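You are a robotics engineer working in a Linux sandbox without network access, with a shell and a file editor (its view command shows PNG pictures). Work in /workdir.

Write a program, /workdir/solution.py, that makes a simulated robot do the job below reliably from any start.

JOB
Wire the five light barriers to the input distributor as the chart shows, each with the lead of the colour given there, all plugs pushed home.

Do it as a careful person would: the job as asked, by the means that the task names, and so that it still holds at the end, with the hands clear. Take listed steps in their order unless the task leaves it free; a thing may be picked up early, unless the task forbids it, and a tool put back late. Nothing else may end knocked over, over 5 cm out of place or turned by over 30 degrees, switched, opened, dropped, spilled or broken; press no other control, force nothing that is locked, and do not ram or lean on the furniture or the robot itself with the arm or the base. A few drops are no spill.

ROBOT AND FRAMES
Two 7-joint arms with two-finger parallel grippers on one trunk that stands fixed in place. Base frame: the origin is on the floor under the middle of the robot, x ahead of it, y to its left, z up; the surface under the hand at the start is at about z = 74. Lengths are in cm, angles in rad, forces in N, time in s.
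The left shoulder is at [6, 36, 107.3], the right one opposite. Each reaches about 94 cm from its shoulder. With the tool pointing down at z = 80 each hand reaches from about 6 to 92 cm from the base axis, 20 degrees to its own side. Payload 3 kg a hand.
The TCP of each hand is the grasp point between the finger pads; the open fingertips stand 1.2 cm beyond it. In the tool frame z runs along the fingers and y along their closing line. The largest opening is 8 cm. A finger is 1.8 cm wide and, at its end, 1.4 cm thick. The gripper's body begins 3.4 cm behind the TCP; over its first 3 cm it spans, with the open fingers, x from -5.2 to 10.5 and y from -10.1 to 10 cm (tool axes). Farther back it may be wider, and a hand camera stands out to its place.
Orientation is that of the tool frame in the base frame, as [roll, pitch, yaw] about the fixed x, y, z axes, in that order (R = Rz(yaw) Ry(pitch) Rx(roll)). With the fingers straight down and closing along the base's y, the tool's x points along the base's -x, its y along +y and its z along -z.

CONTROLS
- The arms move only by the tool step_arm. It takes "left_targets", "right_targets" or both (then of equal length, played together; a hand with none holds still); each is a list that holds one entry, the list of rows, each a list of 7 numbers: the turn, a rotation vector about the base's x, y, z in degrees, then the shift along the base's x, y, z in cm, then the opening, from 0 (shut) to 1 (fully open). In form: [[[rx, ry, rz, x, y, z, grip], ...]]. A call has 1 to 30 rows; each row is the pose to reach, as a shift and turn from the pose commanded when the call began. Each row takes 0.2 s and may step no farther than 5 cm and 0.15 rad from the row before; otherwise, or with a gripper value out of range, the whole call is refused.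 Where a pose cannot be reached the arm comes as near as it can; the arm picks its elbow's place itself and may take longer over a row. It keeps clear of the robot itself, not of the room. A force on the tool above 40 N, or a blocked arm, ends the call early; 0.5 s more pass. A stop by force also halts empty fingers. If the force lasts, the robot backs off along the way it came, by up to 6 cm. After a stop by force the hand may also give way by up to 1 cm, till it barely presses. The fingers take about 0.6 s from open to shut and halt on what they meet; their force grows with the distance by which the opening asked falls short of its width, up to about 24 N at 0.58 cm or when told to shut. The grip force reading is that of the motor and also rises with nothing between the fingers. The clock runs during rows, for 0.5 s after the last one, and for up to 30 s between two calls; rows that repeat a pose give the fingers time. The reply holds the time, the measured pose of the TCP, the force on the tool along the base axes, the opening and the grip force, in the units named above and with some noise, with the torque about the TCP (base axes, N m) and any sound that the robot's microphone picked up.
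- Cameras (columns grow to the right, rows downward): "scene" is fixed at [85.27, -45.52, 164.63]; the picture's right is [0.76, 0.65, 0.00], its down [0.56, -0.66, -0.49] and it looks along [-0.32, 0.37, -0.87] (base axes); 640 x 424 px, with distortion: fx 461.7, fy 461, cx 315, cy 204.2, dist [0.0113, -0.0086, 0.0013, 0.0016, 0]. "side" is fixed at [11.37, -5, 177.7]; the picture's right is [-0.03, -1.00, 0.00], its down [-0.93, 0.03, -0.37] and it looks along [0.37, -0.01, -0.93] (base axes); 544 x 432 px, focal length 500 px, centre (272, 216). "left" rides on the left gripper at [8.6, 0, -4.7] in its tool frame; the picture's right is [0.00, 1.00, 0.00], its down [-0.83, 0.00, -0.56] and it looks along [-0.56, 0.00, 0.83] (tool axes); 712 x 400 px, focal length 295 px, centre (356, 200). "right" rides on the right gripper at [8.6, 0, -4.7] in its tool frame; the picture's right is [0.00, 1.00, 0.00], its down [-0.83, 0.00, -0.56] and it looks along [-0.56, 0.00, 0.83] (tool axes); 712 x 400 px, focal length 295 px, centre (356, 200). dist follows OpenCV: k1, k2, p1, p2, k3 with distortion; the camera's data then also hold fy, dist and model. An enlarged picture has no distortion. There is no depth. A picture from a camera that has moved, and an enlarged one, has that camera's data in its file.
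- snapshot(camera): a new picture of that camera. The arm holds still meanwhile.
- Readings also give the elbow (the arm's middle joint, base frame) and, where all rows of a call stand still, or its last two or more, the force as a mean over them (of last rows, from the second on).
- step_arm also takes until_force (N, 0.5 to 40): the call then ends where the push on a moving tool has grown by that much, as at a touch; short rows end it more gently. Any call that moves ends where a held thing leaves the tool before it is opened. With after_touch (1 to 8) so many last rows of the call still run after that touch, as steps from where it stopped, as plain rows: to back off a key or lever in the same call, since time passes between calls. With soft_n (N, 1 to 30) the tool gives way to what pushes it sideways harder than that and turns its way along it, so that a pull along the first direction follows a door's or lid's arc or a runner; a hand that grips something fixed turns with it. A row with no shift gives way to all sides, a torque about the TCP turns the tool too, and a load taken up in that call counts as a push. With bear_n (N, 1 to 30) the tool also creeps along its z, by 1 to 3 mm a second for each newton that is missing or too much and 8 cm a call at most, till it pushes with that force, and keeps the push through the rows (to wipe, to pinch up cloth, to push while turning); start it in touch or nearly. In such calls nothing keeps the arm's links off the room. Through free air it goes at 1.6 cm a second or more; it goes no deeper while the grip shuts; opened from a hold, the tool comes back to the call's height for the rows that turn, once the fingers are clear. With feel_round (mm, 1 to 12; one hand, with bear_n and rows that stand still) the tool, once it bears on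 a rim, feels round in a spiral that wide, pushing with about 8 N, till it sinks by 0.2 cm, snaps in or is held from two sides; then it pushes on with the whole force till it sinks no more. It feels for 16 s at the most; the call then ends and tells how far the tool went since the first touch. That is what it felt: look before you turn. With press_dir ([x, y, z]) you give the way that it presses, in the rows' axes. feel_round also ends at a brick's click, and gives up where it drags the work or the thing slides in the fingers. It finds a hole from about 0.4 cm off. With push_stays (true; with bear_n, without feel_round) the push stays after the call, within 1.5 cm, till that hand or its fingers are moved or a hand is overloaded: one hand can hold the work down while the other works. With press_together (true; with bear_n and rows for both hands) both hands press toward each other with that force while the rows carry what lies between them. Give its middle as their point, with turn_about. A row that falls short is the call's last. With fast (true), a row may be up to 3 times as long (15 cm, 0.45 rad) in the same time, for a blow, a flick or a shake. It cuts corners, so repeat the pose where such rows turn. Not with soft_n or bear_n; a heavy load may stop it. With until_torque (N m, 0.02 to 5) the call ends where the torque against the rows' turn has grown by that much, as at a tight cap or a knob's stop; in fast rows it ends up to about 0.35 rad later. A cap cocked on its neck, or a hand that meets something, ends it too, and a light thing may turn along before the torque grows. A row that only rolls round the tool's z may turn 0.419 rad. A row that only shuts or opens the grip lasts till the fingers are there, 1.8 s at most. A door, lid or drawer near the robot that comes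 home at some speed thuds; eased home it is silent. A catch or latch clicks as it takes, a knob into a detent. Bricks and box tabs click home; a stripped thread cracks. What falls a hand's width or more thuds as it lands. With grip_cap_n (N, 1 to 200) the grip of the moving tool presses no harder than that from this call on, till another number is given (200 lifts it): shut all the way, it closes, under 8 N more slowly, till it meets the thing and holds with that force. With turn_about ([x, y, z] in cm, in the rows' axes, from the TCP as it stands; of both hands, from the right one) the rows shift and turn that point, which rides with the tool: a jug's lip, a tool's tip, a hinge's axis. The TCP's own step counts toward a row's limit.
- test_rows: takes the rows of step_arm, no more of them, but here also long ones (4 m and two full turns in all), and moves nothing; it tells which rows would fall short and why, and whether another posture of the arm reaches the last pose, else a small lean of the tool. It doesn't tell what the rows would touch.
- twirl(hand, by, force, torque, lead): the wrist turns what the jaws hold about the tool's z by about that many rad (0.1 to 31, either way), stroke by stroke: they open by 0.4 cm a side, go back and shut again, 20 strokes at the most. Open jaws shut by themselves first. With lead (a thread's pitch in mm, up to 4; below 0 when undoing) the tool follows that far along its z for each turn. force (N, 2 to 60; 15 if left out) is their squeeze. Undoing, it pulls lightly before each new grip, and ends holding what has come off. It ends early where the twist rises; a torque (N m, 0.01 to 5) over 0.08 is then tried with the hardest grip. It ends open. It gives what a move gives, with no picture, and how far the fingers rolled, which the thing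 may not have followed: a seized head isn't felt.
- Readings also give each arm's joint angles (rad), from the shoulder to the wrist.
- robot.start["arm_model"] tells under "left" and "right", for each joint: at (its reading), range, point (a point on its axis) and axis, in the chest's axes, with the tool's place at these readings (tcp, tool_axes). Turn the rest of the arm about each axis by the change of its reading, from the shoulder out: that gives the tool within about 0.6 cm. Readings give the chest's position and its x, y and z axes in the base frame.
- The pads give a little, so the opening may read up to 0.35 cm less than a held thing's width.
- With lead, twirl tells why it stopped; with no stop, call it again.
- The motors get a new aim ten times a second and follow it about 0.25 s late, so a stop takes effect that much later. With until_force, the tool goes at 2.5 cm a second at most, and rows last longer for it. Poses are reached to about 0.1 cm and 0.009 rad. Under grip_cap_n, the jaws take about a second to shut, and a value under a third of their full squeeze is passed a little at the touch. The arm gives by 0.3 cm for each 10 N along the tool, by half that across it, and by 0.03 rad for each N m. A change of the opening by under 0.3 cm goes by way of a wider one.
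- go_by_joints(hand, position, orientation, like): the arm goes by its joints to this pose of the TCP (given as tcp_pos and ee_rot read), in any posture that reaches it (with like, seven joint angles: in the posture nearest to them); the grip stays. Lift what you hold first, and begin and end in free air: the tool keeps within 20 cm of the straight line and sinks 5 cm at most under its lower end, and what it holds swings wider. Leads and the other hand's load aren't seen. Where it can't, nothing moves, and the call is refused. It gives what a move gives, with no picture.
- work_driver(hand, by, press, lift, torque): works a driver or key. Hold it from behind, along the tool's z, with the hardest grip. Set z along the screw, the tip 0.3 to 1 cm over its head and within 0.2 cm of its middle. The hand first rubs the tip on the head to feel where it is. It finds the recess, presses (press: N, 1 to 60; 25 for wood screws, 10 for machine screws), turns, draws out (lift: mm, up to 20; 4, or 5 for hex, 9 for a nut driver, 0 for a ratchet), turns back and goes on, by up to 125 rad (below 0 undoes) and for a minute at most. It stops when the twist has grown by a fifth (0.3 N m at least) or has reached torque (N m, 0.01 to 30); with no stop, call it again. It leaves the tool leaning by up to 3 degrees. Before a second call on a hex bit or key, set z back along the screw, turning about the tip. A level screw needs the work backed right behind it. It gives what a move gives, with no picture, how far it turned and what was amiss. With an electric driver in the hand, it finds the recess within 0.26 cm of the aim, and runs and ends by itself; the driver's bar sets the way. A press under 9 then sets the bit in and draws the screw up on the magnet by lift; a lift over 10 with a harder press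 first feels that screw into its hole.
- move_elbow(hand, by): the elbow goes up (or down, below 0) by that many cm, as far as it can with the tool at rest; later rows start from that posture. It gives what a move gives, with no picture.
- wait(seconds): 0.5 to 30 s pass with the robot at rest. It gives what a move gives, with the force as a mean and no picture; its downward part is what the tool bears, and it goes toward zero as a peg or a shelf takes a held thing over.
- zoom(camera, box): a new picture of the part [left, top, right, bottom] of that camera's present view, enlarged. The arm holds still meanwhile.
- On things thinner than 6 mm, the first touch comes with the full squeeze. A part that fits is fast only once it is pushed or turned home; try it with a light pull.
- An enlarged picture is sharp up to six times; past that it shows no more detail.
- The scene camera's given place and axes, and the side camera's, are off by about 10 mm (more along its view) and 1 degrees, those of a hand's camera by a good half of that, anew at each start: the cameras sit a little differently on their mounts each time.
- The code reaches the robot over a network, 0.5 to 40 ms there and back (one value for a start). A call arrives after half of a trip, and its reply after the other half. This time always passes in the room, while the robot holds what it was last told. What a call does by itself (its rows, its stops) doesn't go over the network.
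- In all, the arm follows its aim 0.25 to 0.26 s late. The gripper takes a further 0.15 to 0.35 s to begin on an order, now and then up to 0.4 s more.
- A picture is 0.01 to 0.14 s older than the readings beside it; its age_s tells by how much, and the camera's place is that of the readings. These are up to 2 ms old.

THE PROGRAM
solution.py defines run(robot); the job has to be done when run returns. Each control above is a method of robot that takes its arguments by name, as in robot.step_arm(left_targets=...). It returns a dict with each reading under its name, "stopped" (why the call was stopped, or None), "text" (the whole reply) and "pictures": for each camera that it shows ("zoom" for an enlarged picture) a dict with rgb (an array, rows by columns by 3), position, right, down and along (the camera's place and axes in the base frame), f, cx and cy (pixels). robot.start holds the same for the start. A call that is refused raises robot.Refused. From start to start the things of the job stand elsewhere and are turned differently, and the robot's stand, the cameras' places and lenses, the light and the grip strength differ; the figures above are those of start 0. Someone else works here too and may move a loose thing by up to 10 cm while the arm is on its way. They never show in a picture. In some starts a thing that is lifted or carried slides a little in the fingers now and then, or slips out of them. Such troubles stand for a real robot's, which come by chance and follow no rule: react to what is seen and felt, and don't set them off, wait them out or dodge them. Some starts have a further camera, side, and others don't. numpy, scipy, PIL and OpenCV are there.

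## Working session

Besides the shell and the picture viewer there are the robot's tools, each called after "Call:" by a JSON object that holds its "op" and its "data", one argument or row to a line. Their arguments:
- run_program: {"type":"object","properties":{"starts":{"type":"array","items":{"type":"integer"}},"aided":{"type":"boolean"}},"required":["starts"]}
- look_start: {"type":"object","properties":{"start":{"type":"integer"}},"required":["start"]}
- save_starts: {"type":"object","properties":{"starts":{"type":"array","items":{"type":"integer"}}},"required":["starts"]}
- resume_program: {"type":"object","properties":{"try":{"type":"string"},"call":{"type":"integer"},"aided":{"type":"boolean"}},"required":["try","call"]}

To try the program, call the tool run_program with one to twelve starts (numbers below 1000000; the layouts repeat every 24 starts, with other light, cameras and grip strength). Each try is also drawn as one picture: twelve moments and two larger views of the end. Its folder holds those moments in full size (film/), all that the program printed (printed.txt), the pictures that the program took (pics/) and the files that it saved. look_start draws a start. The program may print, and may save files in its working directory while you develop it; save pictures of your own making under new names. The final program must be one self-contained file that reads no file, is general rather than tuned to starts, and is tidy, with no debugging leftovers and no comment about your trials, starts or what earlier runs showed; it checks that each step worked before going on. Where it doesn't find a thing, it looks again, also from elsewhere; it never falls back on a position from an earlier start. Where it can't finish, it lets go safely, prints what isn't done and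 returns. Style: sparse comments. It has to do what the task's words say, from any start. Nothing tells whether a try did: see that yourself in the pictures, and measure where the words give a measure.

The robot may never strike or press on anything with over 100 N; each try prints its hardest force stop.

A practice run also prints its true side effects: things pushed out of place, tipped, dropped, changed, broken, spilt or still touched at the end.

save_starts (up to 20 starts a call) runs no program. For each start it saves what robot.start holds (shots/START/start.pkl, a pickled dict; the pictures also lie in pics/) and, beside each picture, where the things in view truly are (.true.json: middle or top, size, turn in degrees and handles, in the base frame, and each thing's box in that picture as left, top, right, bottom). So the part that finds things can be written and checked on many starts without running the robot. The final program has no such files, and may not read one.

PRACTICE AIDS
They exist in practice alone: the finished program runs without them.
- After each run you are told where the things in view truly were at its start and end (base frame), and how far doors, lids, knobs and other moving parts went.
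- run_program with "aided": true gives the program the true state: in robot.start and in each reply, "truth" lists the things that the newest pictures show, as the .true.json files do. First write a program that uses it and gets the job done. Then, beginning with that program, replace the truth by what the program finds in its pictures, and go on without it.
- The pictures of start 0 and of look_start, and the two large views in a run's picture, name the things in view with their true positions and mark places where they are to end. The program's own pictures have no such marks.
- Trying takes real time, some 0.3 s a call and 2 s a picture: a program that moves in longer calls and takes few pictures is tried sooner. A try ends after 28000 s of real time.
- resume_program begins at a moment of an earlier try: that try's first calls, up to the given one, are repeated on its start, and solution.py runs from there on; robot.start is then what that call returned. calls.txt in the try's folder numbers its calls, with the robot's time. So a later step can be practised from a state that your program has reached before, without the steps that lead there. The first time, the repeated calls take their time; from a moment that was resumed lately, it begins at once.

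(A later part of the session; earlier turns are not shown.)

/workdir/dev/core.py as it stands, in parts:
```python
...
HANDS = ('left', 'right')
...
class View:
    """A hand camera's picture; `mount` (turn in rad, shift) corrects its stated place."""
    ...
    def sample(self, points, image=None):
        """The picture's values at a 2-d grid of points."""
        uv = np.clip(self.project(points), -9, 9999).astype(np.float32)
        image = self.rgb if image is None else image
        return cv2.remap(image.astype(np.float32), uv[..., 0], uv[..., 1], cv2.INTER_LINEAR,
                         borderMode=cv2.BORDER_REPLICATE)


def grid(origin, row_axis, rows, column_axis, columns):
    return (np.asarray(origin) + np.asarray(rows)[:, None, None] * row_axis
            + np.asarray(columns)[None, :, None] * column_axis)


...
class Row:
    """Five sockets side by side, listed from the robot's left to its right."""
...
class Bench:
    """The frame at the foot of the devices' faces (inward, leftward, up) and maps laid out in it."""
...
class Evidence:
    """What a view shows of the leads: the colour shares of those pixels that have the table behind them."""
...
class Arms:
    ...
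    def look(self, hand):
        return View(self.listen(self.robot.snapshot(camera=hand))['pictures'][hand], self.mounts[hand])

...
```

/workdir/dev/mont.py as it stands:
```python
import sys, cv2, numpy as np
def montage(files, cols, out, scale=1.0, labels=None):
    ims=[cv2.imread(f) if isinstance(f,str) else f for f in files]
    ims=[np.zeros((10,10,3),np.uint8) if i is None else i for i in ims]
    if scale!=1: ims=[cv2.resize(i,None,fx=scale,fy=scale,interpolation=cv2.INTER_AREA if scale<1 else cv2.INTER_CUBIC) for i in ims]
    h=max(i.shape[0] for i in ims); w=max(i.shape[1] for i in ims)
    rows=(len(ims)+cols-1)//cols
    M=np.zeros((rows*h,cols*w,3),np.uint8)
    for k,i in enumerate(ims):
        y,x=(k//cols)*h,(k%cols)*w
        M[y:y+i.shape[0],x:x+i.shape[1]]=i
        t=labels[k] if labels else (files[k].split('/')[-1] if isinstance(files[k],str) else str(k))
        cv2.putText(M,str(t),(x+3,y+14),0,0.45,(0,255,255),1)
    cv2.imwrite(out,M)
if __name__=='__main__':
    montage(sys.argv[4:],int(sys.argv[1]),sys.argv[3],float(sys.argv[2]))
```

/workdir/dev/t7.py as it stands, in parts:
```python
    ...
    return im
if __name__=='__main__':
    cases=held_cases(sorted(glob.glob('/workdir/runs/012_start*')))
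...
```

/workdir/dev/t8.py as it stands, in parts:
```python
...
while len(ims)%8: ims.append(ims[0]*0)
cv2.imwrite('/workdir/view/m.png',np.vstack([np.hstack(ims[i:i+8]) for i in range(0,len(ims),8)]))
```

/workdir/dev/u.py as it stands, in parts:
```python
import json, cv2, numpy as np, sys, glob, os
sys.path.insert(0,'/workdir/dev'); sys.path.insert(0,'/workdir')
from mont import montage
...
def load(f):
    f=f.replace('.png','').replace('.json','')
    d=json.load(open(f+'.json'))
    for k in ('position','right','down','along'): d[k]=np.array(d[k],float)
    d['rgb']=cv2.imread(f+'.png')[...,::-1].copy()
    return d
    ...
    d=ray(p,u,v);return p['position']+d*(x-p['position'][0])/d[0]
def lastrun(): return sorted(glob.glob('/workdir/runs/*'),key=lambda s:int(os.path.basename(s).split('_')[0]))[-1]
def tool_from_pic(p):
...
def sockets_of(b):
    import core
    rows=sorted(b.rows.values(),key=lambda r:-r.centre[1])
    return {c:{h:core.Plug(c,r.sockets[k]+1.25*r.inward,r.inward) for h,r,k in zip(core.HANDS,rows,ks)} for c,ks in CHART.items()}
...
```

```bash
cd /workdir; cat > dev/log.sh <<'EOF'
#!/bin/bash
# compact log
grep -v "bear_n.*snap'\]$" $1/printed.txt | sed -e 's/in row \([0-9]*\) ([a-z]* hand): the force on the tool/r\1/' -e "s/changed by as much.*\[\]/touch/" -e 's/ span \[[^]]*\]//' | cut -c1-${2:-200}
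EOF
chmod +x dev/log.sh; dev/log.sh runs/013_start31 | grep -v "lower #.* left -\?0.0" | grep -v "truth lifted"
```

```text
SURVEY after #27 t=33 bla(-19,19,78|0.71) blu(-11,-20,-67|0.83) blu(-25,32,102|0.80) gre(-17,-31,-109|0.83) gre(-5,21,72|0.78) red(-2,14,76|0.82) red(-7,-39,-94|0.81) yel(-19,-20,-90|0.87) yel(-17,33,
STEP 1.1 red/right/lay  (-6.9 -39.0 0.7) s3.5 k0 p0 r0 d0.68 c0.1 tow (-16.0 -15.1 36.0)>(-27.0 -38.0 36.0) rest (-12.1 -7.1 0.7)
   lower #50 left 0.11
SURVEY after #52 t=77 bla(-19,19,78|0.72) bla(-20,-34,-91|0.64) blu(-11,-20,-67|0.82) blu(-25,32,101|0.79) gre(-6,21,74|0.79) gre(-18,-30,-106|0.57) red(-15,-39,-80|0.78) red(-11,-4,-5|0.77) yel(-17,3
STEP 3.8 green/right/lay  (-17.9 -30.4 0.7) s3.5 k0 p0 r0 d0.96 c1.7 tow (-18.2 -8.4 36.0)>(-27.0 -30.0 36.0) rest (-14.0 1.7 0.7)
   #66 r ['until_force'] [57.17, -29.85, 75.91] [0.4, -0.2, 3.2] 2.43 r11 touch
   lower #67 left 0.23
Trying again: the fingers landed on something.
GAPS #71  | q -0.20 -0.20 -0.20 -0.20 -0.20 -0.20 -0.20 -0.20 -0.20 -0.06
SURVEY after #71 t=103 bla(-19,19,77|0.65) bla(-20,-34,-89|0.63) blu(-25,32,102|0.81) blu(-11,-20,-67|0.79) gre(-17,-31,-104|0.76) gre(-6,21,75|0.70) red(-11,-4,-5|0.75) red(-15,-39,-72|0.71) yel(-18,
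STEP 9.2 green/left/cable  (-11.0 -3.1 0.2) s0.0 k180 p0 r0 d1.03 c0.4 tow (-18.4 7.7 4.0)>(-27.0 -2.0 4.0) rest (-13.5 13.2 0.7)
SURVEY after #91 t=135 bla(-20,-34,-86|0.74) bla(-19,19,77|0.64) blu(-12,-20,-60|0.81) blu(-25,31,101|0.80) gre(-13,-27,-83|0.76) gre(-16,16,36|0.76) red(-13,-7,-20|0.76) red(-14,-38,-69|0.76) yel(-18
STEP 14.0 green/right/seat X4 (-13.0 -27.1 0.7) s3.7 k0 p0 r0 d0.68 c0.0
   truth before err 0.39 -0.04 0.01 tilt 91 w 1.36
   push #112 True off [-0.37 -0.15  0.16] w 1.36 took 7.1
SURVEY after #114 t=170 bla(-20,-34,-86|0.76) bla(-19,19,76|0.65) blu(-24,30,102|0.80) blu(-10,-19,-61|0.79) gre(-17,16,40|0.77) red(-14,-38,-68|0.77) red(-13,-7,-19|0.76) yel(-18,-20,-83|0.84) yel(-1
STEP 14.8 red/left/seat B4 (-13.1 -7.0 0.7) s3.7 k10 p0 r0 d0.68 c0.4
   truth before err 0.27 -0.03 0.09 tilt 96 w 1.38
   #134 l ['bear_n', 'feel_round', 'press_dir'] [71.79, 8.99, 78.42] [-1.4, -0.3, 0.2] 1.38 in row 4 (left hand): it sank and bears again, or is held from two  ['the left : [0.67, 0.07, -0.37]']
   push #134 False off [-0.73  0.06 -0.39] w 1.38 took 8.1
   truth before err 0.26 0.02 0.17 tilt 97 w 1.38
   #141 l ['bear_n', 'feel_round', 'press_dir'] [71.84, 8.95, 78.36] [-1.8, -0.8, 0.4] 1.38 in row 4 (left hand): it sank and bears again, or is held from two  ['the left : [0.69, 0.03, -0.4]']
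   push #141 False off [-0.68  0.02 -0.45] w 1.38 took 8.4
Trying again: the red plug did not snap into B4.
   #146 l ['until_force'] [60.01, 10.32, 75.69] [1.1, -0.2, 0.2] 1.36 r9 touch
   lower #147 left 0.32
GAPS #153 X4 -0.2 | q -0.20 -0.20 -0.20 -0.20 -0.20 -0.20 0.69 -0.20 -0.20 -0.06
SURVEY after #153 t=230 bla(-20,-34,-86|0.77) bla(-19,19,78|0.63) blu(-24,30,102|0.81) blu(-10,-19,-61|0.80) gre(-17,16,41|0.75) red(-14,-37,-63|0.77) red(-15,11,69|0.76) yel(-18,-20,-84|0.83) yel(-17
STEP 13.2 red/right/seat X5 (-14.2 -36.8 0.7) s3.7 k0 p0 r0 d0.68 c0.0
   lower #163 left -0.12
   truth before err 0.23 -0.04 0.01 tilt 90 w 1.38
   push #174 True off [-0.2  -0.1   0.12] w 1.38 took 6.1
SURVEY after #176 t=263 bla(-20,-34,-86|0.74) bla(-19,19,78|0.67) blu(-24,30,102|0.80) blu(-10,-19,-60|0.65) gre(-17,16,42|0.75) red(-15,11,68|0.75) yel(-17,33,88|0.79) yel(-18,-20,-85|0.75) 
STEP 16.2 black/left/seat B5 (-18.8 19.1 0.7) s3.0 k0 p0 r0 d0.96 c1.9
   lower #185 left 0.13
   truth before err 0.24 -0.02 0.07 tilt 90 w 1.36
   push #197 True off [-0.18  0.05  0.03] w 1.36 took 5.9
SURVEY after #199 t=298 bla(-20,-33,-87|0.74) blu(-24,30,103|0.82) blu(-10,-19,-58|0.59) gre(-11,22,67|0.72) red(-13,12,78|0.76) yel(-18,-20,-84|0.79) yel(-17,33,88|0.78) 
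STEP 15.1 green/left/seat B2 (-10.9 21.7 0.7) s3.7 k0 p0 r-4 d0.68 c0.2
   truth before err 0.22 -0.00 0.05 tilt 90 w 1.39
   push #221 True off [-0.08 -0.02  0.  ] w 1.38 took 10.0
SURVEY after #223 t=335 bla(-20,-33,-87|0.75) blu(-24,30,102|0.80) blu(-10,-20,-63|0.52) red(-14,12,79|0.75) yel(-17,33,88|0.79) yel(-18,-20,-84|0.77) 
STEP 14.9 black/right/seat X3 (-20.0 -32.7 0.7) s3.7 k0 p0 r0 d0.68 c0.0
   lower #232 left -0.10
   truth before err 0.31 0.05 -0.02 tilt 90 w 1.37
   push #244 True off [-0.32 -0.03  0.11] w 1.37 took 4.8
SURVEY after #246 t=368 blu(-24,30,102|0.81) blu(-10,-20,-64|0.53) red(-14,12,78|0.77) yel(-17,33,88|0.78) yel(-18,-20,-84|0.77) 
STEP 13.8 blue/right/seat X1 (-9.7 -19.7 0.7) s3.7 k10 p-9 r4 d0.82 c1.5
   #255 r ['until_force'] [65.06, -19.05, 76.5] [0.7, -1.0, 1.0] 2.77 r6 touch
   lower #256 left 0.96
Trying again: the fingers landed on something.
GAPS #260 B2 -0.2 B5 -0.1 X4 -0.2 X5 -0.2 X3 0.2 | q -0.20 0.69 -0.20 -0.20 0.57 -0.20 0.69 -0.20 0.69 0.53
SURVEY after #260 t=386 blu(-24,31,103|0.81) blu(-10,-20,-66|0.52) red(-14,12,76|0.70) yel(-17,33,88|0.79) yel(-18,-20,-84|0.76) 
STEP 15.2 blue/left/seat B3 (-24.3 30.5 0.7) s3.7 k0 p0 r0 d0.68 c0.0
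   truth before err 0.21 0.02 0.02 tilt 90 w 1.38
   push #279 True off [-0.14  0.04  0.05] w 1.38 took 5.3
SURVEY after #281 t=418 blu(-10,-19,-67|0.56) red(-14,12,71|0.64) yel(-17,33,89|0.79) yel(-18,-20,-84|0.76) 
STEP 16.1 yellow/right/seat X2 (-18.4 -20.2 0.7) s3.7 k0 p0 r0 d0.96 c1.4
   #291 r ['until_force'] [56.61, -19.46, 76.18] [0.3, -0.3, 0.5] 2.42 r10 touch
   lower #292 left 0.48
Trying again: the fingers landed on something.
GAPS #296 B2 -0.1 B3 -0.1 B5 -0.1 X4 -0.2 X5 -0.2 X3 0.1 | q -0.20 0.67 0.70 -0.20 0.59 -0.20 0.69 -0.20 0.70 0.53
SURVEY after #296 t=439 blu(-10,-19,-67|0.54) red(-14,12,70|0.62) yel(-17,33,89|0.78) yel(-19,-20,-85|0.76) 
STEP 16.1 yellow/left/seat B1 (-16.8 33.0 0.7) s3.7 k0 p0 r0 d0.68 c0.0
   truth before err 0.07 -0.01 0.01 tilt 90 w 1.36
   push #317 True off [0.08 0.08 0.05] w 1.36 took 12.2
SURVEY after #319 t=479 blu(-10,-19,-67|0.54) red(-14,12,70|0.60) yel(-19,-19,-91|0.76) 
STEP 12.2 red/left/seat B4 (-13.8 12.0 0.7) s3.7 k0 p0 r0 d0.96 c1.2
   truth before err 0.23 0.03 0.11 tilt 91 w 1.37
   #339 l ['bear_n', 'feel_round', 'press_dir'] [72.02, 8.97, 79.18] [-0.7, 1.3, 0.0] 1.36 in row 4 (left hand): it sank and bears again, or is held from two  ['the left : [0.56, 0.0, 0.04]']
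   push #339 False off [-0.5   0.04 -0.02] w 1.36 took 4.8
   truth before err 0.24 -0.03 0.15 tilt 90 w 1.36
   #343 l ['bear_n', 'feel_round', 'press_dir'] [72.01, 9.0, 79.21] [-0.8, 0.9, -1.3] 1.36 in row 4 (left hand): it sank and bears again, or is held from two  ['the left : [0.52, 0.01, 0.04]']
   push #343 False off [-0.51  0.07  0.01] w 1.36 took 5.1
Trying again: the red plug did not snap into B4.
   #345 l [] [59.68, 19.11, 83.83] [6.6, -12.5, -3.5] 1.37 r14 passed its limit at 53 []
   #348 l [] [59.82, 19.16, 87.58] [-1.2, -2.2, -0.3] 2.58  ['heard: pop']
GAPS #351 B1 -0.2 B3 1.1 B5 -0.1 X4 0.3 X5 -0.2 X3 -0.2 | q 0.69 -0.20 0.57 -0.20 0.59 -0.20 0.58 -0.20 0.69 0.46
PRESS_IN B3 1.1
GAPS #362 B1 -0.2 B3 1.1 B5 -0.1 X4 0.3 X5 -0.2 X3 -0.2 | q 0.69 -0.20 0.55 -0.20 0.58 -0.20 0.67 -0.20 0.69 0.53
SURVEY after #362 t=558 blu(-4,-14,-42|0.74) gre(-3,12,-9|0.53) red(-16,20,79|0.81) yel(-19,-19,-93|0.86) 
STEP 7.0 blue/left/cable  (-16.5 0.5 0.2) s0.0 k0 p0 r0 d1.03 c0.0 tow (-14.5 -7.5 4.0)>(-27.0 0.0 4.0) rest (-14.7 -7.4 0.7)
   #381 l ['until_force'] [50.28, -0.87, 77.86] [3.5, -0.7, -0.1] 0.31 r9 touch
Trying again: stopped r9 changed by as much as was asked; the commanded pose now lies on the row's line, as far along as the tool got.
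   lower #386 left 0.22
GAPS #392 B1 -0.1 B3 1.1 B5 0.2 X4 0.3 X5 -0.2 X3 0.3 | q 0.67 -0.20 0.58 -0.20 0.58 -0.20 0.69 -0.20 0.70 0.52
PRESS_IN B3 1.1
GAPS #406 B1 -0.2 B3 1.2 B5 0.1 X4 0.3 X5 -0.2 X3 0.3 | q 0.67 -0.20 0.43 -0.20 0.61 -0.20 0.69 -0.20 0.70 0.52
SURVEY after #406 t=618 blu(-11,-9,-31|0.80) blu(-2,12,-13|0.59) gre(-5,12,-24|0.46) red(-16,20,79|0.82) yel(-19,-19,-91|0.82) 
STEP 1.8 blue/right/lay  (-10.9 -9.0 0.7) s3.5 k0 p0 r0 d0.96 c1.5 tow (-16.4 -16.5 36.0)>(-27.0 -38.0 36.0) rest (-11.8 -7.3 0.7)
   #422 r ['until_force'] [55.85, -21.77, 109.83] [2.0, 4.0, -3.9] 1.36 r5 touch
Trying again: stopped r5 changed by as much as was asked; the commanded pose now lies on the row's line, as far along as the tool got.
   lower #427 left 0.11
GAPS #433 B1 -0.1 B3 0.1 B5 0.2 X4 0.3 X5 -0.2 X3 0.3 | q 0.67 -0.20 0.70 -0.20 0.60 -0.20 0.69 -0.20 0.69 0.54
PRESS_IN B3 0.10000000000000003
   lower #438 left -0.12
GAPS #445 B1 -0.2 B3 -0.1 B5 0.1 X4 0.3 X5 -0.2 X3 0.3 | q 0.69 -0.20 0.70 -0.20 0.61 -0.20 0.69 -0.20 0.68 0.52
SURVEY after #445 t=675 blu(-17,-33,-73|0.81) gre(-5,12,-28|0.58) red(-16,20,79|0.80) yel(-19,-19,-91|0.83) 
STEP 14.1 green/left/seat B2 (-5.2 12.2 0.7) s4.1 k32 p-9 r0 d0.68 c5.1
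   #453 l ['until_force'] [69.46, 12.71, 76.48] [0.8, 0.6, 0.6] 3.85 r5 touch
   lower #454 left 1.08
Trying again: the fingers landed on something.
GAPS #458 B1 -0.1 B3 0.0 B5 0.2 X4 0.4 X5 -0.2 X3 0.3 | q 0.68 -0.20 0.68 -0.20 0.60 -0.20 0.67 -0.20 0.70 0.52
PRESS_IN X4 0.4000000000000001
GAPS #470 B1 -0.2 B3 -0.1 B5 0.2 X4 -0.1 X5 -0.2 X3 0.4 | q 0.69 -0.20 0.71 -0.20 0.60 -0.20 0.68 -0.20 0.70 0.52
SURVEY after #470 t=710 bla(-1,-17,1|0.52) blu(-17,-33,-73|0.80) gre(-5,13,-51|0.68) red(-16,20,79|0.80) yel(-19,-19,-92|0.82) 
STEP 7.2 green/left/lay  (-5.1 12.8 0.7) s3.5 k40 p-12 r0 d0.96 c6.5
   #482 l [] [69.48, 13.25, 79.39] [-0.3, 0.6, -12.6] 1.36 r5 passed its limit at 55  []
Trying again: stopped r5 passed its limit at 55 N (the readings are from after the stop); the commanded pose is now the measured one.
   #483 l [] [54.09, 24.08, 84.14] [0.3, 0.7, 0.6] 1.36  ['heard: pop']
   #486 l ['until_force'] [53.95, 24.12, 76.52] [0.3, -0.9, -0.7] 1.36 r7 touch
   lower #487 left 0.68
GAPS #493 B1 -0.1 B5 0.2 X4 -0.2 X5 -0.2 X3 0.3 | q 0.68 -0.20 -0.20 -0.20 0.62 -0.20 0.70 -0.20 0.69 0.52
PRESS_IN X3 0.3000000000000001
GAPS #504 B1 -0.3 B5 0.2 X4 -0.1 X5 -0.2 X3 0.0 | q 0.58 -0.20 -0.20 -0.20 0.60 -0.20 0.68 -0.20 0.68 0.51
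SURVEY after #504 t=770 blu(-20,-3,-113|0.84) gre(-21,22,47|0.77) red(-16,20,80|0.82) yel(-20,-19,-84|0.86) 
STEP 16.9 blue/right/cable  (-27.9 22.4 0.2) s0.0 k0 p0 r0 d1.03 c1.8 tow (-2.4 21.0 28.0)>(-27.0 -38.0 28.0) rest (-15.2 -9.7 0.7)
   #514 l [] [51.26, 33.41, 105.97] [0.2, -0.1, -0.4] 8.02  ['right hand out of reach, approached as far as the arm can: row 9 (row 9: the arm would meet the other arm; sho']
   #515 r [] [50.98, 18.25, 91.48] [0.1, 0.3, -1.3] 1.71  ['right hand out of reach, approached as far as the arm can: row 1 (row 1: the arm would meet the other arm; sho']
   #516 r [] [50.96, 18.24, 91.47] [0.1, 0.4, -0.2] 1.71  ['right hand out of reach, approached as far as the arm can: row 1 (row 1: the arm would meet the other arm; sho']
   #517 r [] [50.96, 18.24, 91.46] [-0.4, -0.5, -0.2] 1.71  ['right hand out of reach, approached as far as the arm can: row 1 (row 1: the arm would meet the other arm; sho']
   #518 r [] [50.96, 18.24, 91.46] [-0.1, 0.0, 0.4] 1.71  ['right hand out of reach, approached as far as the arm can: row 1 (row 1: the arm would meet the other arm; sho']
Trying again: the right hand fell short.
GAPS #522 B5 0.2 X4 -0.2 X5 -0.2 X3 0.1 | q -0.03 -0.20 -0.20 -0.20 0.60 -0.20 0.70 -0.20 0.68 0.52
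SURVEY after #522 t=793 blu(-21,-2,-107|0.84) blu(-13,29,-33|0.81) gre(-21,22,51|0.80) red(-16,20,81|0.83) yel(-20,-19,-84|0.86) 
STEP 5.1 yellow/right/lay  (-19.5 -18.5 0.7) s3.5 k0 p0 r0 d0.68 c0.1 tow (-11.4 -4.9 36.0)>(-27.0 -38.0 36.0) rest (-12.4 -7.0 0.7)
   #544 r ['until_force'] [58.55, -14.97, 109.7] [1.7, 3.4, -2.6] 1.36 r9 changed by as much as  ['heard: thud']
Trying again: stopped r9 changed by as much as was asked; the commanded pose now lies on the row's line, as far along as the tool got.
   #545 r [] [58.55, -31.6, 91.46] [0.3, -0.8, -0.5] 0.0 in row 11 (right hand): the held thing left the tool; the commanded []
GAPS #550 B1 0.1 B5 0.2 X4 -0.2 X5 -0.2 X3 0.1 | q 0.68 -0.20 -0.20 -0.20 0.61 -0.20 0.70 -0.20 0.68 0.52
PRESS_IN B1 0.10000000000000003
GAPS #561 B1 -0.2 B5 0.2 X4 -0.2 X5 -0.2 X3 0.1 | q 0.69 -0.20 -0.20 -0.20 0.63 -0.20 0.70 -0.20 0.69 0.54
SURVEY after #561 t=847 blu(-17,-5,-14|0.79) blu(-12,34,10|0.73) gre(-11,21,14|0.63) red(-3,18,58|0.78) yel(-24,-3,-24|0.85) 
STEP 10.7 red/right/cable  (-14.9 -12.3 0.2) s0.0 k0 p0 r0 d1.03 c1.0 tow (-12.1 -8.5 4.0)>(-19.5 -30.0 4.0) rest (-9.8 -1.6 0.7)
   #570 r ['until_force'] [59.6, -8.47, 75.66] [0.7, -0.9, 0.9] 1.78 r9 touch
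   lower #571 left 0.47
Trying again: the fingers landed on something.
GAPS #575 B1 -0.1 B5 0.2 X4 -0.1 X5 -0.2 X3 0.1 | q 0.68 -0.20 -0.20 -0.20 0.62 -0.20 0.67 -0.20 0.70 0.52
SURVEY after #575 t=868 blu(-17,-5,-10|0.74) blu(-12,34,11|0.72) gre(-11,21,15|0.67) red(-3,18,59|0.77) yel(-25,-3,-26|0.84) 
STEP 12.8 blue/left/seat B3 (-11.9 33.6 0.7) s3.7 k0 p0 r0 d0.68 c0.0
   lower #584 left -0.18
   truth before err 0.28 -0.00 0.02 tilt 91 w 1.38
   push #593 True off [-0.16  0.08  0.07] w 1.38 took 5.2
SURVEY after #595 t=897 blu(-18,-5,-2|0.68) gre(-11,21,14|0.65) red(-3,18,60|0.76) yel(-25,-3,-31|0.84) 
STEP 13.8 green/left/seat B2 (-10.7 20.6 0.7) s3.7 k0 p0 r0 d0.96 c1.2
   #605 l [] [64.27, 20.6, 76.69] [-0.9, -0.9, 1.5] 0.31 r1 passed its limit at 40  []
Trying again: the fingers did not close on the lead.
GAPS #610 B1 -0.2 B3 -0.1 B5 0.2 X4 -0.2 X5 -0.2 X3 0.2 | q 0.69 -0.20 0.70 -0.20 0.61 -0.20 0.69 -0.20 0.69 0.51
SURVEY after #610 t=919 blu(-18,-5,-1|0.66) gre(-11,22,16|0.72) red(-3,18,59|0.77) yel(-25,-3,-31|0.83) 
STEP 12.6 blue/right/seat X1 (-17.7 -5.4 0.7) s3.7 k0 p0 r0 d0.96 c1.4
   truth before err 0.06 -0.04 0.36 tilt 99 w 1.36
   push #630 True off [-0.03  0.01  0.03] w 1.35 took 11.4
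SURVEY after #632 t=953 gre(-11,22,17|0.71) red(-3,18,61|0.75) yel(-25,-4,-33|0.81) 
STEP 7.4 red/right/cable  (-15.3 -9.7 0.2) s0.0 k0 p0 r0 d1.03 c0.8 tow (-11.9 -3.7 8.0)>(-22.5 -30.0 8.0) rest (-13.0 -6.4 0.7)
   #642 r ['until_force'] [59.43, -5.86, 75.63] [0.3, -0.7, 2.1] 1.76 r10 touch
   lower #643 left 0.40
Trying again: the fingers landed on something.
GAPS #647 B1 -0.2 B3 -0.1 B5 0.2 X4 -0.1 X1 -0.2 X5 -0.2 X3 0.2 | q 0.69 -0.20 0.71 -0.20 0.62 -0.20 0.68 0.68 0.69 0.50
SURVEY after #647 t=974 gre(-11,22,17|0.73) red(-3,18,60|0.77) yel(-25,-4,-33|0.81) 
STEP 8.9 red/right/cable  (-15.1 -10.9 0.2) s0.0 k0 p0 r0 d1.03 c0.9 tow (-11.8 -5.3 8.0)>(-21.0 -30.0 8.0) rest (-11.6 -4.8 0.7)
   #656 r ['until_force'] [59.71, -6.94, 75.65] [0.9, 0.0, 1.1] 1.75 r10 touch
   lower #657 left 0.49
Trying again: the fingers landed on something.
Stopped: limit.
Not done: yellow lead to X2, green lead to B2, red lead to B4
```

```bash
cd /workdir; python3 - <<'EOF'
import glob,re,numpy as np
for r in sorted(glob.glob('runs/013*')):
    t=open(r+'/printed.txt').read()
    b=np.array([[float(x) for x in m] for m in re.findall(r'truth before err (\S+) (\S+) (\S+) tilt (\S+)',t)])
    print(r, len(b), 'along',np.round(b[:,0],1),'z',np.round(b[:,2],1),'tilt',(b[:,3]-90).astype(int), 'pushfail',t.count('False off'))
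EOF
dev/log.sh runs/013_start29 | grep -v "lower #.* left -\?0.0" | grep -v "truth lifted" | head -64
```

```text
runs/013_start15 12 along [0.2 0.1 0.2 0.1 0.2 0.1 0.1 0.1 0.3 0.2 0.3 0.3] z [-0.  -0.  -0.1 -0.1 -0.   0.2  0.1 -0.   0.  -0.  -0.  -0. ] tilt [0 0 0 0 0 8 6 1 3 0 5 0] pushfail 2
runs/013_start17 10 along [ 0.2  0.2  0.4  0.6 -0.   0.1 -0.   0.2  0.3  0.3] z [-0.  -0.   0.1 -0.  -0.   0.  -0.  -0.   0.  -0. ] tilt [1 0 1 0 3 0 1 0 0 0] pushfail 0
runs/013_start26 10 along [0.1 0.1 0.2 0.1 0.1 0.  0.2 0.  0.3 0.1] z [-0.1  0.   0.   0.1  0.   0.1 -0.1 -0.   0.  -0. ] tilt [0 0 0 1 0 1 0 0 0 4] pushfail 0
runs/013_start27 14 along [ 0.   0.  -0.  -0.1  0.   0.1  0.1 -0.   0.1 -0.  -0.1 -0.  -0.1  0.1] z [-0.1 -0.  -0.1  0.1  0.  -0.1 -0.2 -0.1  0.   0.   0.   0.  -0.  -0.1] tilt [ 0 -3 -4  0 -1 -3 -5  0  0  1  0  1  0 -1] pushfail 4
runs/013_start28 10 along [ 0.1  0.2  0.3  0.5  0.1 -0.   0.1  0.1  0.6  0.8] z [-0.1  0.   0.1 -0.  -0.  -0.   0.1 -0.  -0.  -0.1] tilt [ 0  0  4  0  0  0  2  0  1 -1] pushfail 0
runs/013_start29 9 along [0.4 0.8 0.2 0.3 0.6 0.4 0.3 0.3 0.8] z [ 0.1  0.   0.   0.   0.   0.  -0.   0.  -0.1] tilt [ 0  0  0  1  2  0  0  1 -1] pushfail 0
runs/013_start30 12 along [-0.  -0.1 -0.2 -0.1  0.2  0.   0.  -0.   0.1  0.   0.   0.1] z [-0.   0.3  0.3  0.  -0.  -0.1 -0.   0.   0.1  0.  -0.   0. ] tilt [ 0  6  5  0  0 -1  1  0  0  0 -1  0] pushfail 2
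runs/013_start31 13 along [0.4 0.3 0.3 0.2 0.2 0.2 0.3 0.2 0.1 0.2 0.2 0.3 0.1] z [ 0.   0.1  0.2  0.   0.1  0.  -0.   0.   0.   0.1  0.2  0.   0.4] tilt [1 6 7 0 0 0 0 0 0 1 0 1 9] pushfail 4
SURVEY after #27 t=22 bla(-20,-19,-96|0.66) bla(-14,34,83|0.65) blu(-26,-31,-91|0.83) blu(-24,23,88|0.79) gre(-9,-22,-89|0.75) gre(-6,31,83|0.66) red(-12,24,95|0.73) red(-5,-27,-118|0.72) yel(-10,17,8
STEP 3.1 green/left/lay  (-5.5 31.0 0.8) s3.5 k0 p0 r0 d0.68 c0.1 tow (-22.6 23.4 13.0)>(-27.0 38.0 13.0) rest (-12.8 -9.2 0.8)
SURVEY after #51 t=58 bla(-14,34,83|0.66) bla(-20,-19,-95|0.62) blu(-26,-31,-91|0.82) blu(-24,23,88|0.80) gre(-20,39,73|0.72) gre(-11,-11,-90|0.68) red(-4,-27,-75|0.72) red(-11,25,95|0.71) yel(-10,16,
STEP 12.9 yellow/right/seat X2 (-9.9 -36.5 0.8) s3.7 k0 p0 r0 d0.68 c0.0
   truth before err 0.40 -0.03 0.06 tilt 90 w 1.38
   push #73 True off [-0.27 -0.12 -0.04] w 1.37 took 9.7
SURVEY after #75 t=99 bla(-23,-18,-95|0.69) bla(-16,34,87|0.66) blu(-26,-31,-91|0.82) blu(-24,23,88|0.79) gre(-19,39,73|0.71) gre(-11,-11,-91|0.44) red(-11,25,94|0.74) red(-4,-27,-76|0.73) yel(-9,17,8
STEP 3.8 green/right/lay  (-11.0 -10.7 0.8) s3.5 k140 p0 r0 d0.96 c3.6
   lower #83 left -0.10
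SURVEY after #94 t=134 bla(-20,-19,-95|0.69) bla(-14,34,84|0.67) blu(-24,23,88|0.80) blu(-26,-31,-91|0.80) gre(-20,38,102|0.77) gre(-16,-13,-88|0.63) red(-5,-27,-77|0.78) red(-12,25,85|0.78) yel(-10,1
STEP 12.5 yellow/left/seat B1 (-9.8 16.7 0.8) s3.7 k-32 p0 r0 d0.96 c2.7
   truth before err 0.79 0.05 0.03 tilt 90 w 1.34
   push #116 True off [-0.79  0.01  0.05] w 1.34 took 5.5
SURVEY after #118 t=165 bla(-14,34,84|0.68) bla(-20,-19,-94|0.67) blu(-26,-31,-91|0.83) blu(-24,23,88|0.79) gre(-15,-14,-95|0.74) gre(-19,39,105|0.72) red(-5,-27,-68|0.73) red(-12,24,76|0.72) 
STEP 13.5 blue/left/seat B3 (-24.4 22.6 0.8) s3.7 k0 p0 r0 d0.68 c0.0
   truth before err 0.18 -0.04 0.03 tilt 90 w 1.37
   push #139 True off [-0.16  0.01 -0.01] w 1.37 took 5.3
SURVEY after #141 t=198 bla(-20,-19,-94|0.68) bla(-14,34,84|0.66) blu(-26,-29,-97|0.83) gre(-15,-14,-96|0.72) gre(-19,39,105|0.70) red(-12,24,76|0.72) red(-5,-27,-68|0.71) 
STEP 13.8 blue/right/seat X1 (-26.0 -29.1 0.8) s3.7 k0 p0 r0 d0.68 c0.0
   truth before err 0.29 -0.00 0.02 tilt 91 w 1.37
   push #164 True off [-0.14 -0.11  0.11] w 1.37 took 6.7
SURVEY after #166 t=235 bla(-20,-19,-94|0.67) bla(-14,34,84|0.66) gre(-19,39,104|0.72) gre(-15,-14,-95|0.71) red(-5,-27,-68|0.73) red(-12,24,76|0.73) 
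STEP 14.0 red/right/seat X5 (-5.3 -26.6 0.8) s3.4 k-32 p4 r0 d0.68 c1.7
   truth before err 0.56 -0.01 0.03 tilt 92 w 1.37
   push #189 True off [-0.5  -0.19 -0.03] w 1.37 took 8.0
SURVEY after #191 t=283 bla(-20,-19,-95|0.70) bla(-14,34,85|0.68) gre(-18,39,103|0.79) red(-12,23,77|0.76) 
STEP 14.2 red/left/seat B4 (-12.3 22.7 0.8) s4.1 k0 p0 r0 d0.96 c1.7
   lower #206 left 0.15
Trying again: the fingers landed on something.
GAPS #210 B1 -0.2 B3 -0.1 X2 0.2 X1 -0.2 X5 -0.1 | q 0.68 -0.20 0.70 -0.20 -0.20 0.71 -0.20 0.69 0.68 -0.01
SURVEY after #210 t=312 bla(-20,-19,-94|0.72) bla(-14,34,84|0.67) gre(-18,39,103|0.79) red(-12,23,77|0.77) 
STEP 14.5 black/left/seat B5 (-14.1 34.3 0.8) s3.7 k0 p0 r0 d0.68 c0.0
   truth before err 0.35 -0.02 0.03 tilt 90 w 1.38
   push #237 True off [-0.29  0.04 -0.01] w 1.38 took 8.0
SURVEY after #239 t=360 bla(-21,-18,-94|0.70) gre(-18,39,102|0.79) red(-12,22,85|0.76) 
STEP 14.0 green/left/seat B2 (-18.5 38.8 0.8) s3.7 k0 p0 r0 d0.96 c1.3
   lower #255 left 0.13
   truth before err 0.28 0.05 -0.00 tilt 90 w 1.30
   push #267 True off [-0.33  0.01 -0.02] w 1.3 took 5.7
SURVEY after #269 t=398 bla(-20,-18,-95|0.66) gre(-14,-14,-110|0.55) red(-12,22,86|0.59) 
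STEP 12.9 black/right/seat X3 (-20.5 -17.8 0.8) s3.7 k0 p0 r0 d0.68 c0.3
   truth before err 0.28 0.02 0.01 tilt 91 w 1.36
   push #292 True off [-0.2  -0.17  0.17] w 1.36 took 8.0
SURVEY after #294 t=436 gre(-14,-14,-111|0.62) red(-12,22,85|0.69) 
STEP 12.8 green/right/seat X4 (-14.0 -14.0 0.8) s3.7 k20 p0 r0 d0.96 c2.9
   truth before err 0.80 -0.27 -0.08 tilt 89 w 1.47
   push #316 True off [-0.96 -0.2   0.48] w 1.36 took 8.7
SURVEY after #318 t=472 red(-13,12,98|0.46) 
STEP 12.4 red/left/seat B4 (-12.7 12.0 0.8) s3.7 k-20 p0 r0 d0.96 c2.2
Trying again: the red plug is no longer where it was.
GAPS #328 B1 -0.2 B2 -0.2 B3 -0.1 B5 -0.1 X2 0.2 X4 -0.2 X1 -0.2 X5 -0.2 X3 0.2 | q 0.68 0.70 0.70 -0.20 0.59 0.71 0.68 0.69 0.69 0.50
SURVEY after #328 t=486 red(-13,12,98|0.44) 
STEP 12.4 red/left/seat B4 (-12.7 12.1 0.8) s3.7 k-20 p0 r0 d0.96 c2.2
Trying again: the red plug is no longer where it was.
GAPS #338 B1 -0.1 B2 -0.2 B3 -0.1 B5 -0.1 X2 0.3 X4 -0.1 X1 -0.2 X5 -0.2 X3 0.1 | q 0.67 0.70 0.70 -0.20 0.60 0.70 0.67 0.69 0.69 0.52
SURVEY after #338 t=500 red(-13,12,97|0.46) 
STEP 12.4 red/left/seat B4 (-12.8 12.1 0.8) s3.7 k-20 p0 r0 d0.96 c2.2
Trying again: the red plug is no longer where it was.
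GAPS #348 B1 -0.1 B2 -0.2 B3 -0.1 B5 -0.1 X2 0.3 X4 -0.1 X1 -0.2 X5 -0.1 X3 0.2 | q 0.67 0.70 0.71 -0.20 0.60 0.70 0.67 0.69 0.67 0.51
SURVEY after #348 t=513 red(-13,12,98|0.46) 
STEP 12.4 red/left/seat B4 (-12.8 12.0 0.8) s3.7 k-20 p0 r0 d0.96 c2.2
Trying again: the red plug is no longer where it was.
GAPS #358 B1 -0.2 B2 -0.2 B3 -0.1 B5 -0.1 X2 0.2 X4 -0.1 X1 -0.2 X5 -0.1 X3 0.1 | q 0.68 0.70 0.70 -0.20 0.59 0.71 0.68 0.69 0.66 0.50
SURVEY after #358 t=527 red(-13,12,99|0.47) 
```

```bash
cd /workdir; cat > dev/pics.py <<'EOF'
import sys; sys.path.insert(0,'/workdir/dev')
from u import *
# usage: pics.py run cols scale n1 n2 ...   (n = picture index among the calls.txt snapshots with call number >= n)
def pic_for_call(run,call):
    calls=[l.split() for l in open(run+'/calls.txt')]
    shots=[int(c[0]) for c in calls if c[-1] in('snapshot','zoom')]
    files=sorted([f for f in glob.glob(run+'/pics/*.png') if not os.path.basename(f).startswith('000')],key=lambda f:int(os.path.basename(f).split('_')[0]))
    assert len(files)==len(shots),(len(files),len(shots))
    k=next(i for i,s in enumerate(shots) if s>=call)
    return files[k],shots[k]
if __name__=='__main__':
    run='/workdir/runs/'+sys.argv[1]; cols=int(sys.argv[2]); sc=float(sys.argv[3]); ims=[]
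    for n in sys.argv[4:]:
        f,c=pic_for_call(run,int(n)); im=cv2.resize(cv2.imread(f)[::-1,::-1],None,fx=sc,fy=sc,interpolation=cv2.INTER_AREA if sc<1 else cv2.INTER_CUBIC)
        cv2.putText(im,'#%d %s'%(c,os.path.basename(f)[:-4].split('_')[1]),(5,22),0,0.7,(255,0,255),2); ims.append(im)
    while len(ims)%cols: ims.append(ims[0]*0)
    cv2.imwrite('/workdir/view/m.png',np.vstack([np.hstack(ims[i:i+cols]) for i in range(0,len(ims),cols)]))
EOF
python3 dev/pics.py 013_start31 2 1.1 247 249 320 324 331 340
```

```text
(no output)
```

View /workdir/view/m.png

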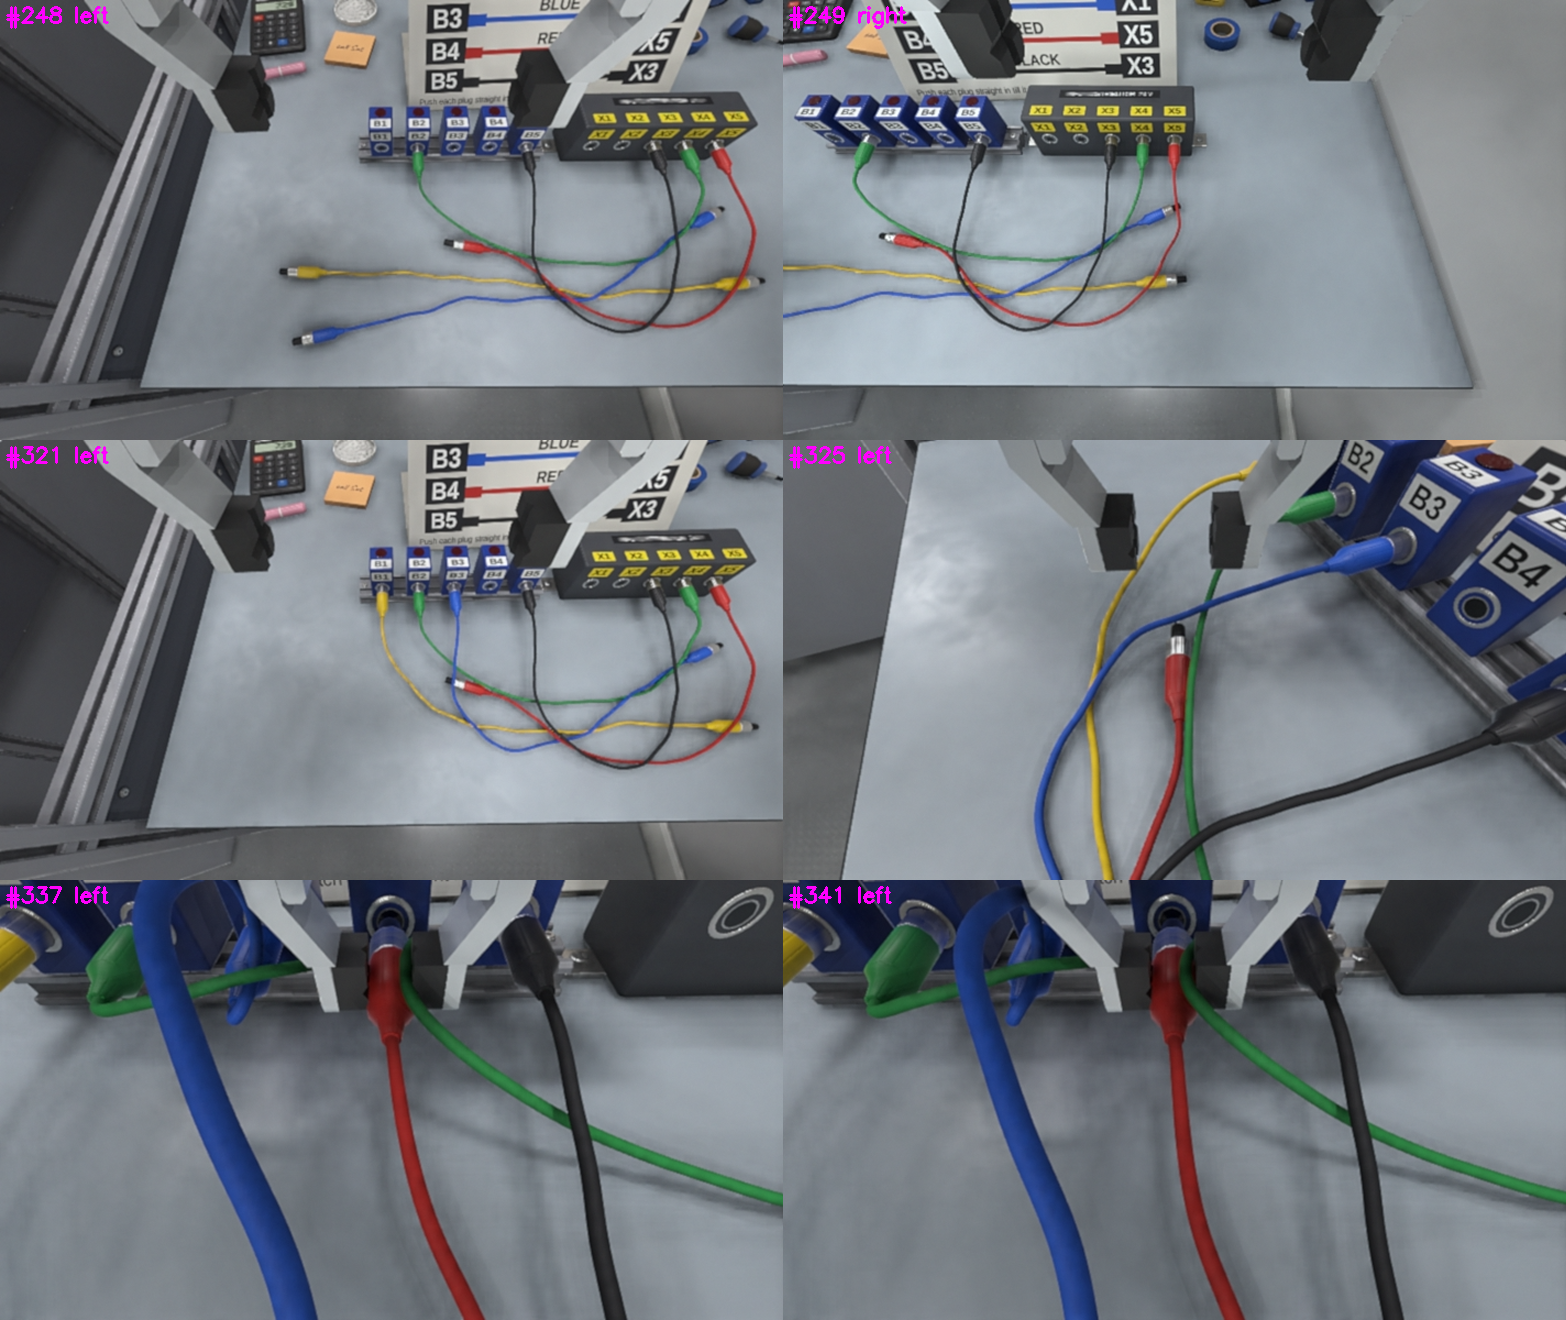

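```bash
cd /workdir; for s in 15 27 30; do echo == $s; grep -B4 -A1 "False off" runs/013_start$s/printed.txt | grep -v "lower\|SURVEY" | sed -e "s/\['bear_n.*press_dir'\]//" -e 's/in row 4 ([a-z]* hand)://' -e 's/ span \[[^]]*\]//' | cut -c1-170; done; python3 dev/pics.py 013_start29 2 1.1 52 191 319 323
```

```text
== 15
   truth lifted err 0.10 -0.06 0.28 tilt 97 w 1.35
   truth before err 0.12 -0.03 0.16 tilt 98 w 1.35
   #229 r  [76.98, -23.34, 78.84] [0.0, -0.2, -0.5] 1.35  it sank and bears again, or is held from two ['the right : [0.72, -0.08, -0.15]']
   push #229 False off [-0.6  -0.05 -0.26] w 1.35 took 7.7
   truth before err 0.08 -0.03 0.13 tilt 96 w 1.35
   #234 r  [77.0, -23.4, 78.87] [-0.7, 0.0, 0.6] 1.35  it sank and bears again, or is held from two ['the right : [0.76, -0.15, -0.23]']
   push #234 False off [-0.58 -0.11 -0.23] w 1.35 took 8.3
Trying again: the black plug did not snap into X3.
== 27
   truth lifted err 0.06 -0.01 0.06 tilt 90 w 1.40
   truth before err 0.03 0.03 -0.04 tilt 87 w 1.37
   #98 r  [72.13, -5.02, 79.19] [-1.3, -1.3, -1.0] 1.37  it sank and bears again, or is held from two ['the right : [0.82, 0.08, 0.3]']
   push #98 False off [-0.39  0.11  0.35] w 1.37 took 6.7
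   truth before err -0.02 0.02 -0.11 tilt 86 w 1.37
   #104 r  [72.09, -5.01, 79.23] [-0.2, 1.2, 0.0] 1.37  it sank and bears again, or is held from two ['the right : [0.79, 0.12, 0.4]']
   push #104 False off [-0.43  0.12  0.39] w 1.37 took 6.7
Trying again: the blue plug did not snap into X1.
--
   truth lifted err 0.03 0.02 -0.02 tilt 90 w 1.37
   truth before err 0.08 -0.01 -0.08 tilt 87 w 1.36
   #187 r  [72.15, -17.59, 79.36] [-0.9, -0.2, 0.4] 1.36  it sank and bears again, or is held from two ['the right : [0.87, 0.03, 0.33]']
   push #187 False off [-0.32  0.09  0.35] w 1.36 took 6.8
   truth before err 0.09 0.04 -0.20 tilt 85 w 1.36
   #194 r  [72.01, -17.55, 79.56] [-0.9, 0.5, 0.3] 1.36  it sank and bears again, or is held from two ['the right : [0.73, 0.06, 0.53]']
   push #194 False off [-0.46  0.13  0.55] w 1.36 took 10.4
Trying again: the green plug did not snap into X4.
== 30
   truth lifted err -0.10 0.03 0.29 tilt 96 w 1.39
   truth before err -0.12 -0.05 0.29 tilt 96 w 1.39
   #114 l  [62.35, 19.0, 78.32] [-0.2, 0.1, -0.6] 1.38  it sank and bears again, or is held from two  ['the left : [0.88, -0.14, -0.46]']
   push #114 False off [-0.22 -0.12 -0.41] w 1.38 took 8.8
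   truth before err -0.18 0.04 0.26 tilt 95 w 1.38
   #121 l  [62.54, 18.99, 78.36] [3.2, -0.4, -1.5] 1.38  it sank and bears again, or is held from two  ['the left : [1.05, -0.15, -0.44]']
   push #121 False off [-0.03 -0.13 -0.37] w 1.38 took 9.6
Trying again: the yellow plug did not snap into B1.
```

View /workdir/view/m.png

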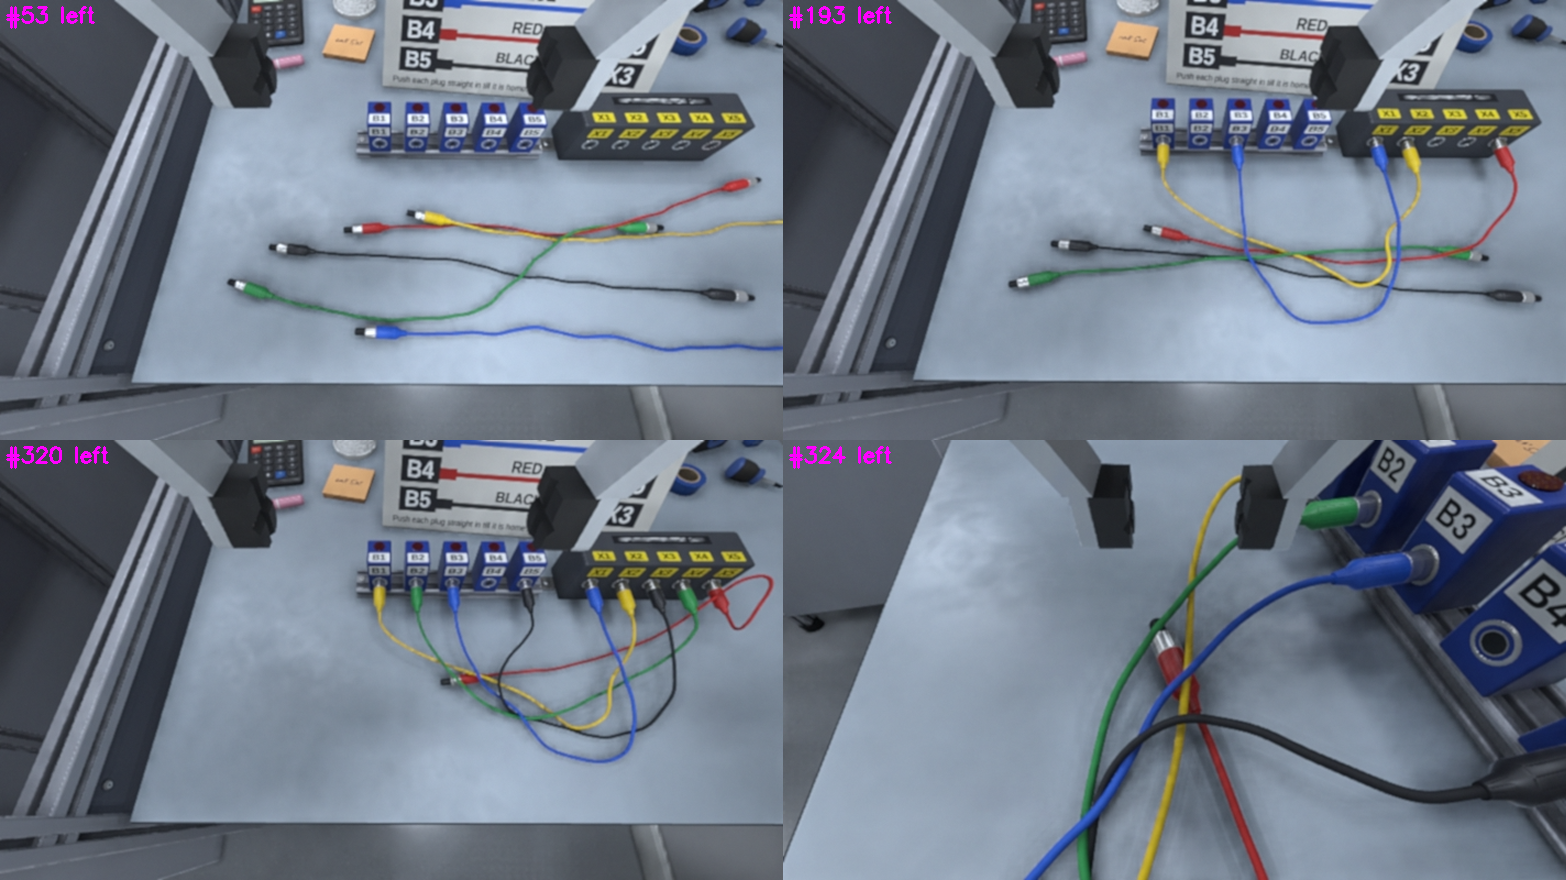

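```bash
cd /workdir; cat > dev/t9.py <<'EOF'
from pics import *
import core
from core import *
def gapviews(run,call):
    run='/workdir/runs/'+run
    st=pickle.load(open(sorted(glob.glob(run+'/state*.pkl'))[0],'rb'))
    b=Bench({h:Row(*v) for h,v in st['rows'].items()}); S=sockets_of(b)
    out={}
    for h,c in zip(HANDS,(call-1,call)):
        f,_=pic_for_call(run,c); assert h in f
        out[h]=View(load(f),np.array(st['mounts'][h]))
    return b,S,out
if __name__=='__main__':
    rows=[]
    for run,call in (('013_start29',328),('013_start28',332),('013_start31',433)):
        b,S,V=gapviews(run,call); ims=[]
        for h in HANDS:
            e=Evidence(V[h],b)
            for c in ('yellow','black'):
                s=S[c][h]; P=grid(s.tip,-s.direction,np.arange(-1,9,0.03),-s.side,np.arange(-2.5,2.5,0.03))
                im=V[h].sample(P)[...,::-1].astype(np.uint8).copy(); sh=V[h].sample(P,e.shares[c]+0.25*(~e.valid))
                for k in (1.25,2.45,4.9,6.1): cv2.line(im,(0,int((k+1)/0.03)),(40,int((k+1)/0.03)),(255,0,255))
                ims+= [im,cv2.cvtColor(np.clip(255*sh,0,255).astype(np.uint8),cv2.COLOR_GRAY2BGR)]
        rows.append(np.hstack(ims))
    cv2.imwrite('/workdir/view/m.png',np.vstack(rows))
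EOF
cd dev; python3 t9.py
```

```text
(no output)
```

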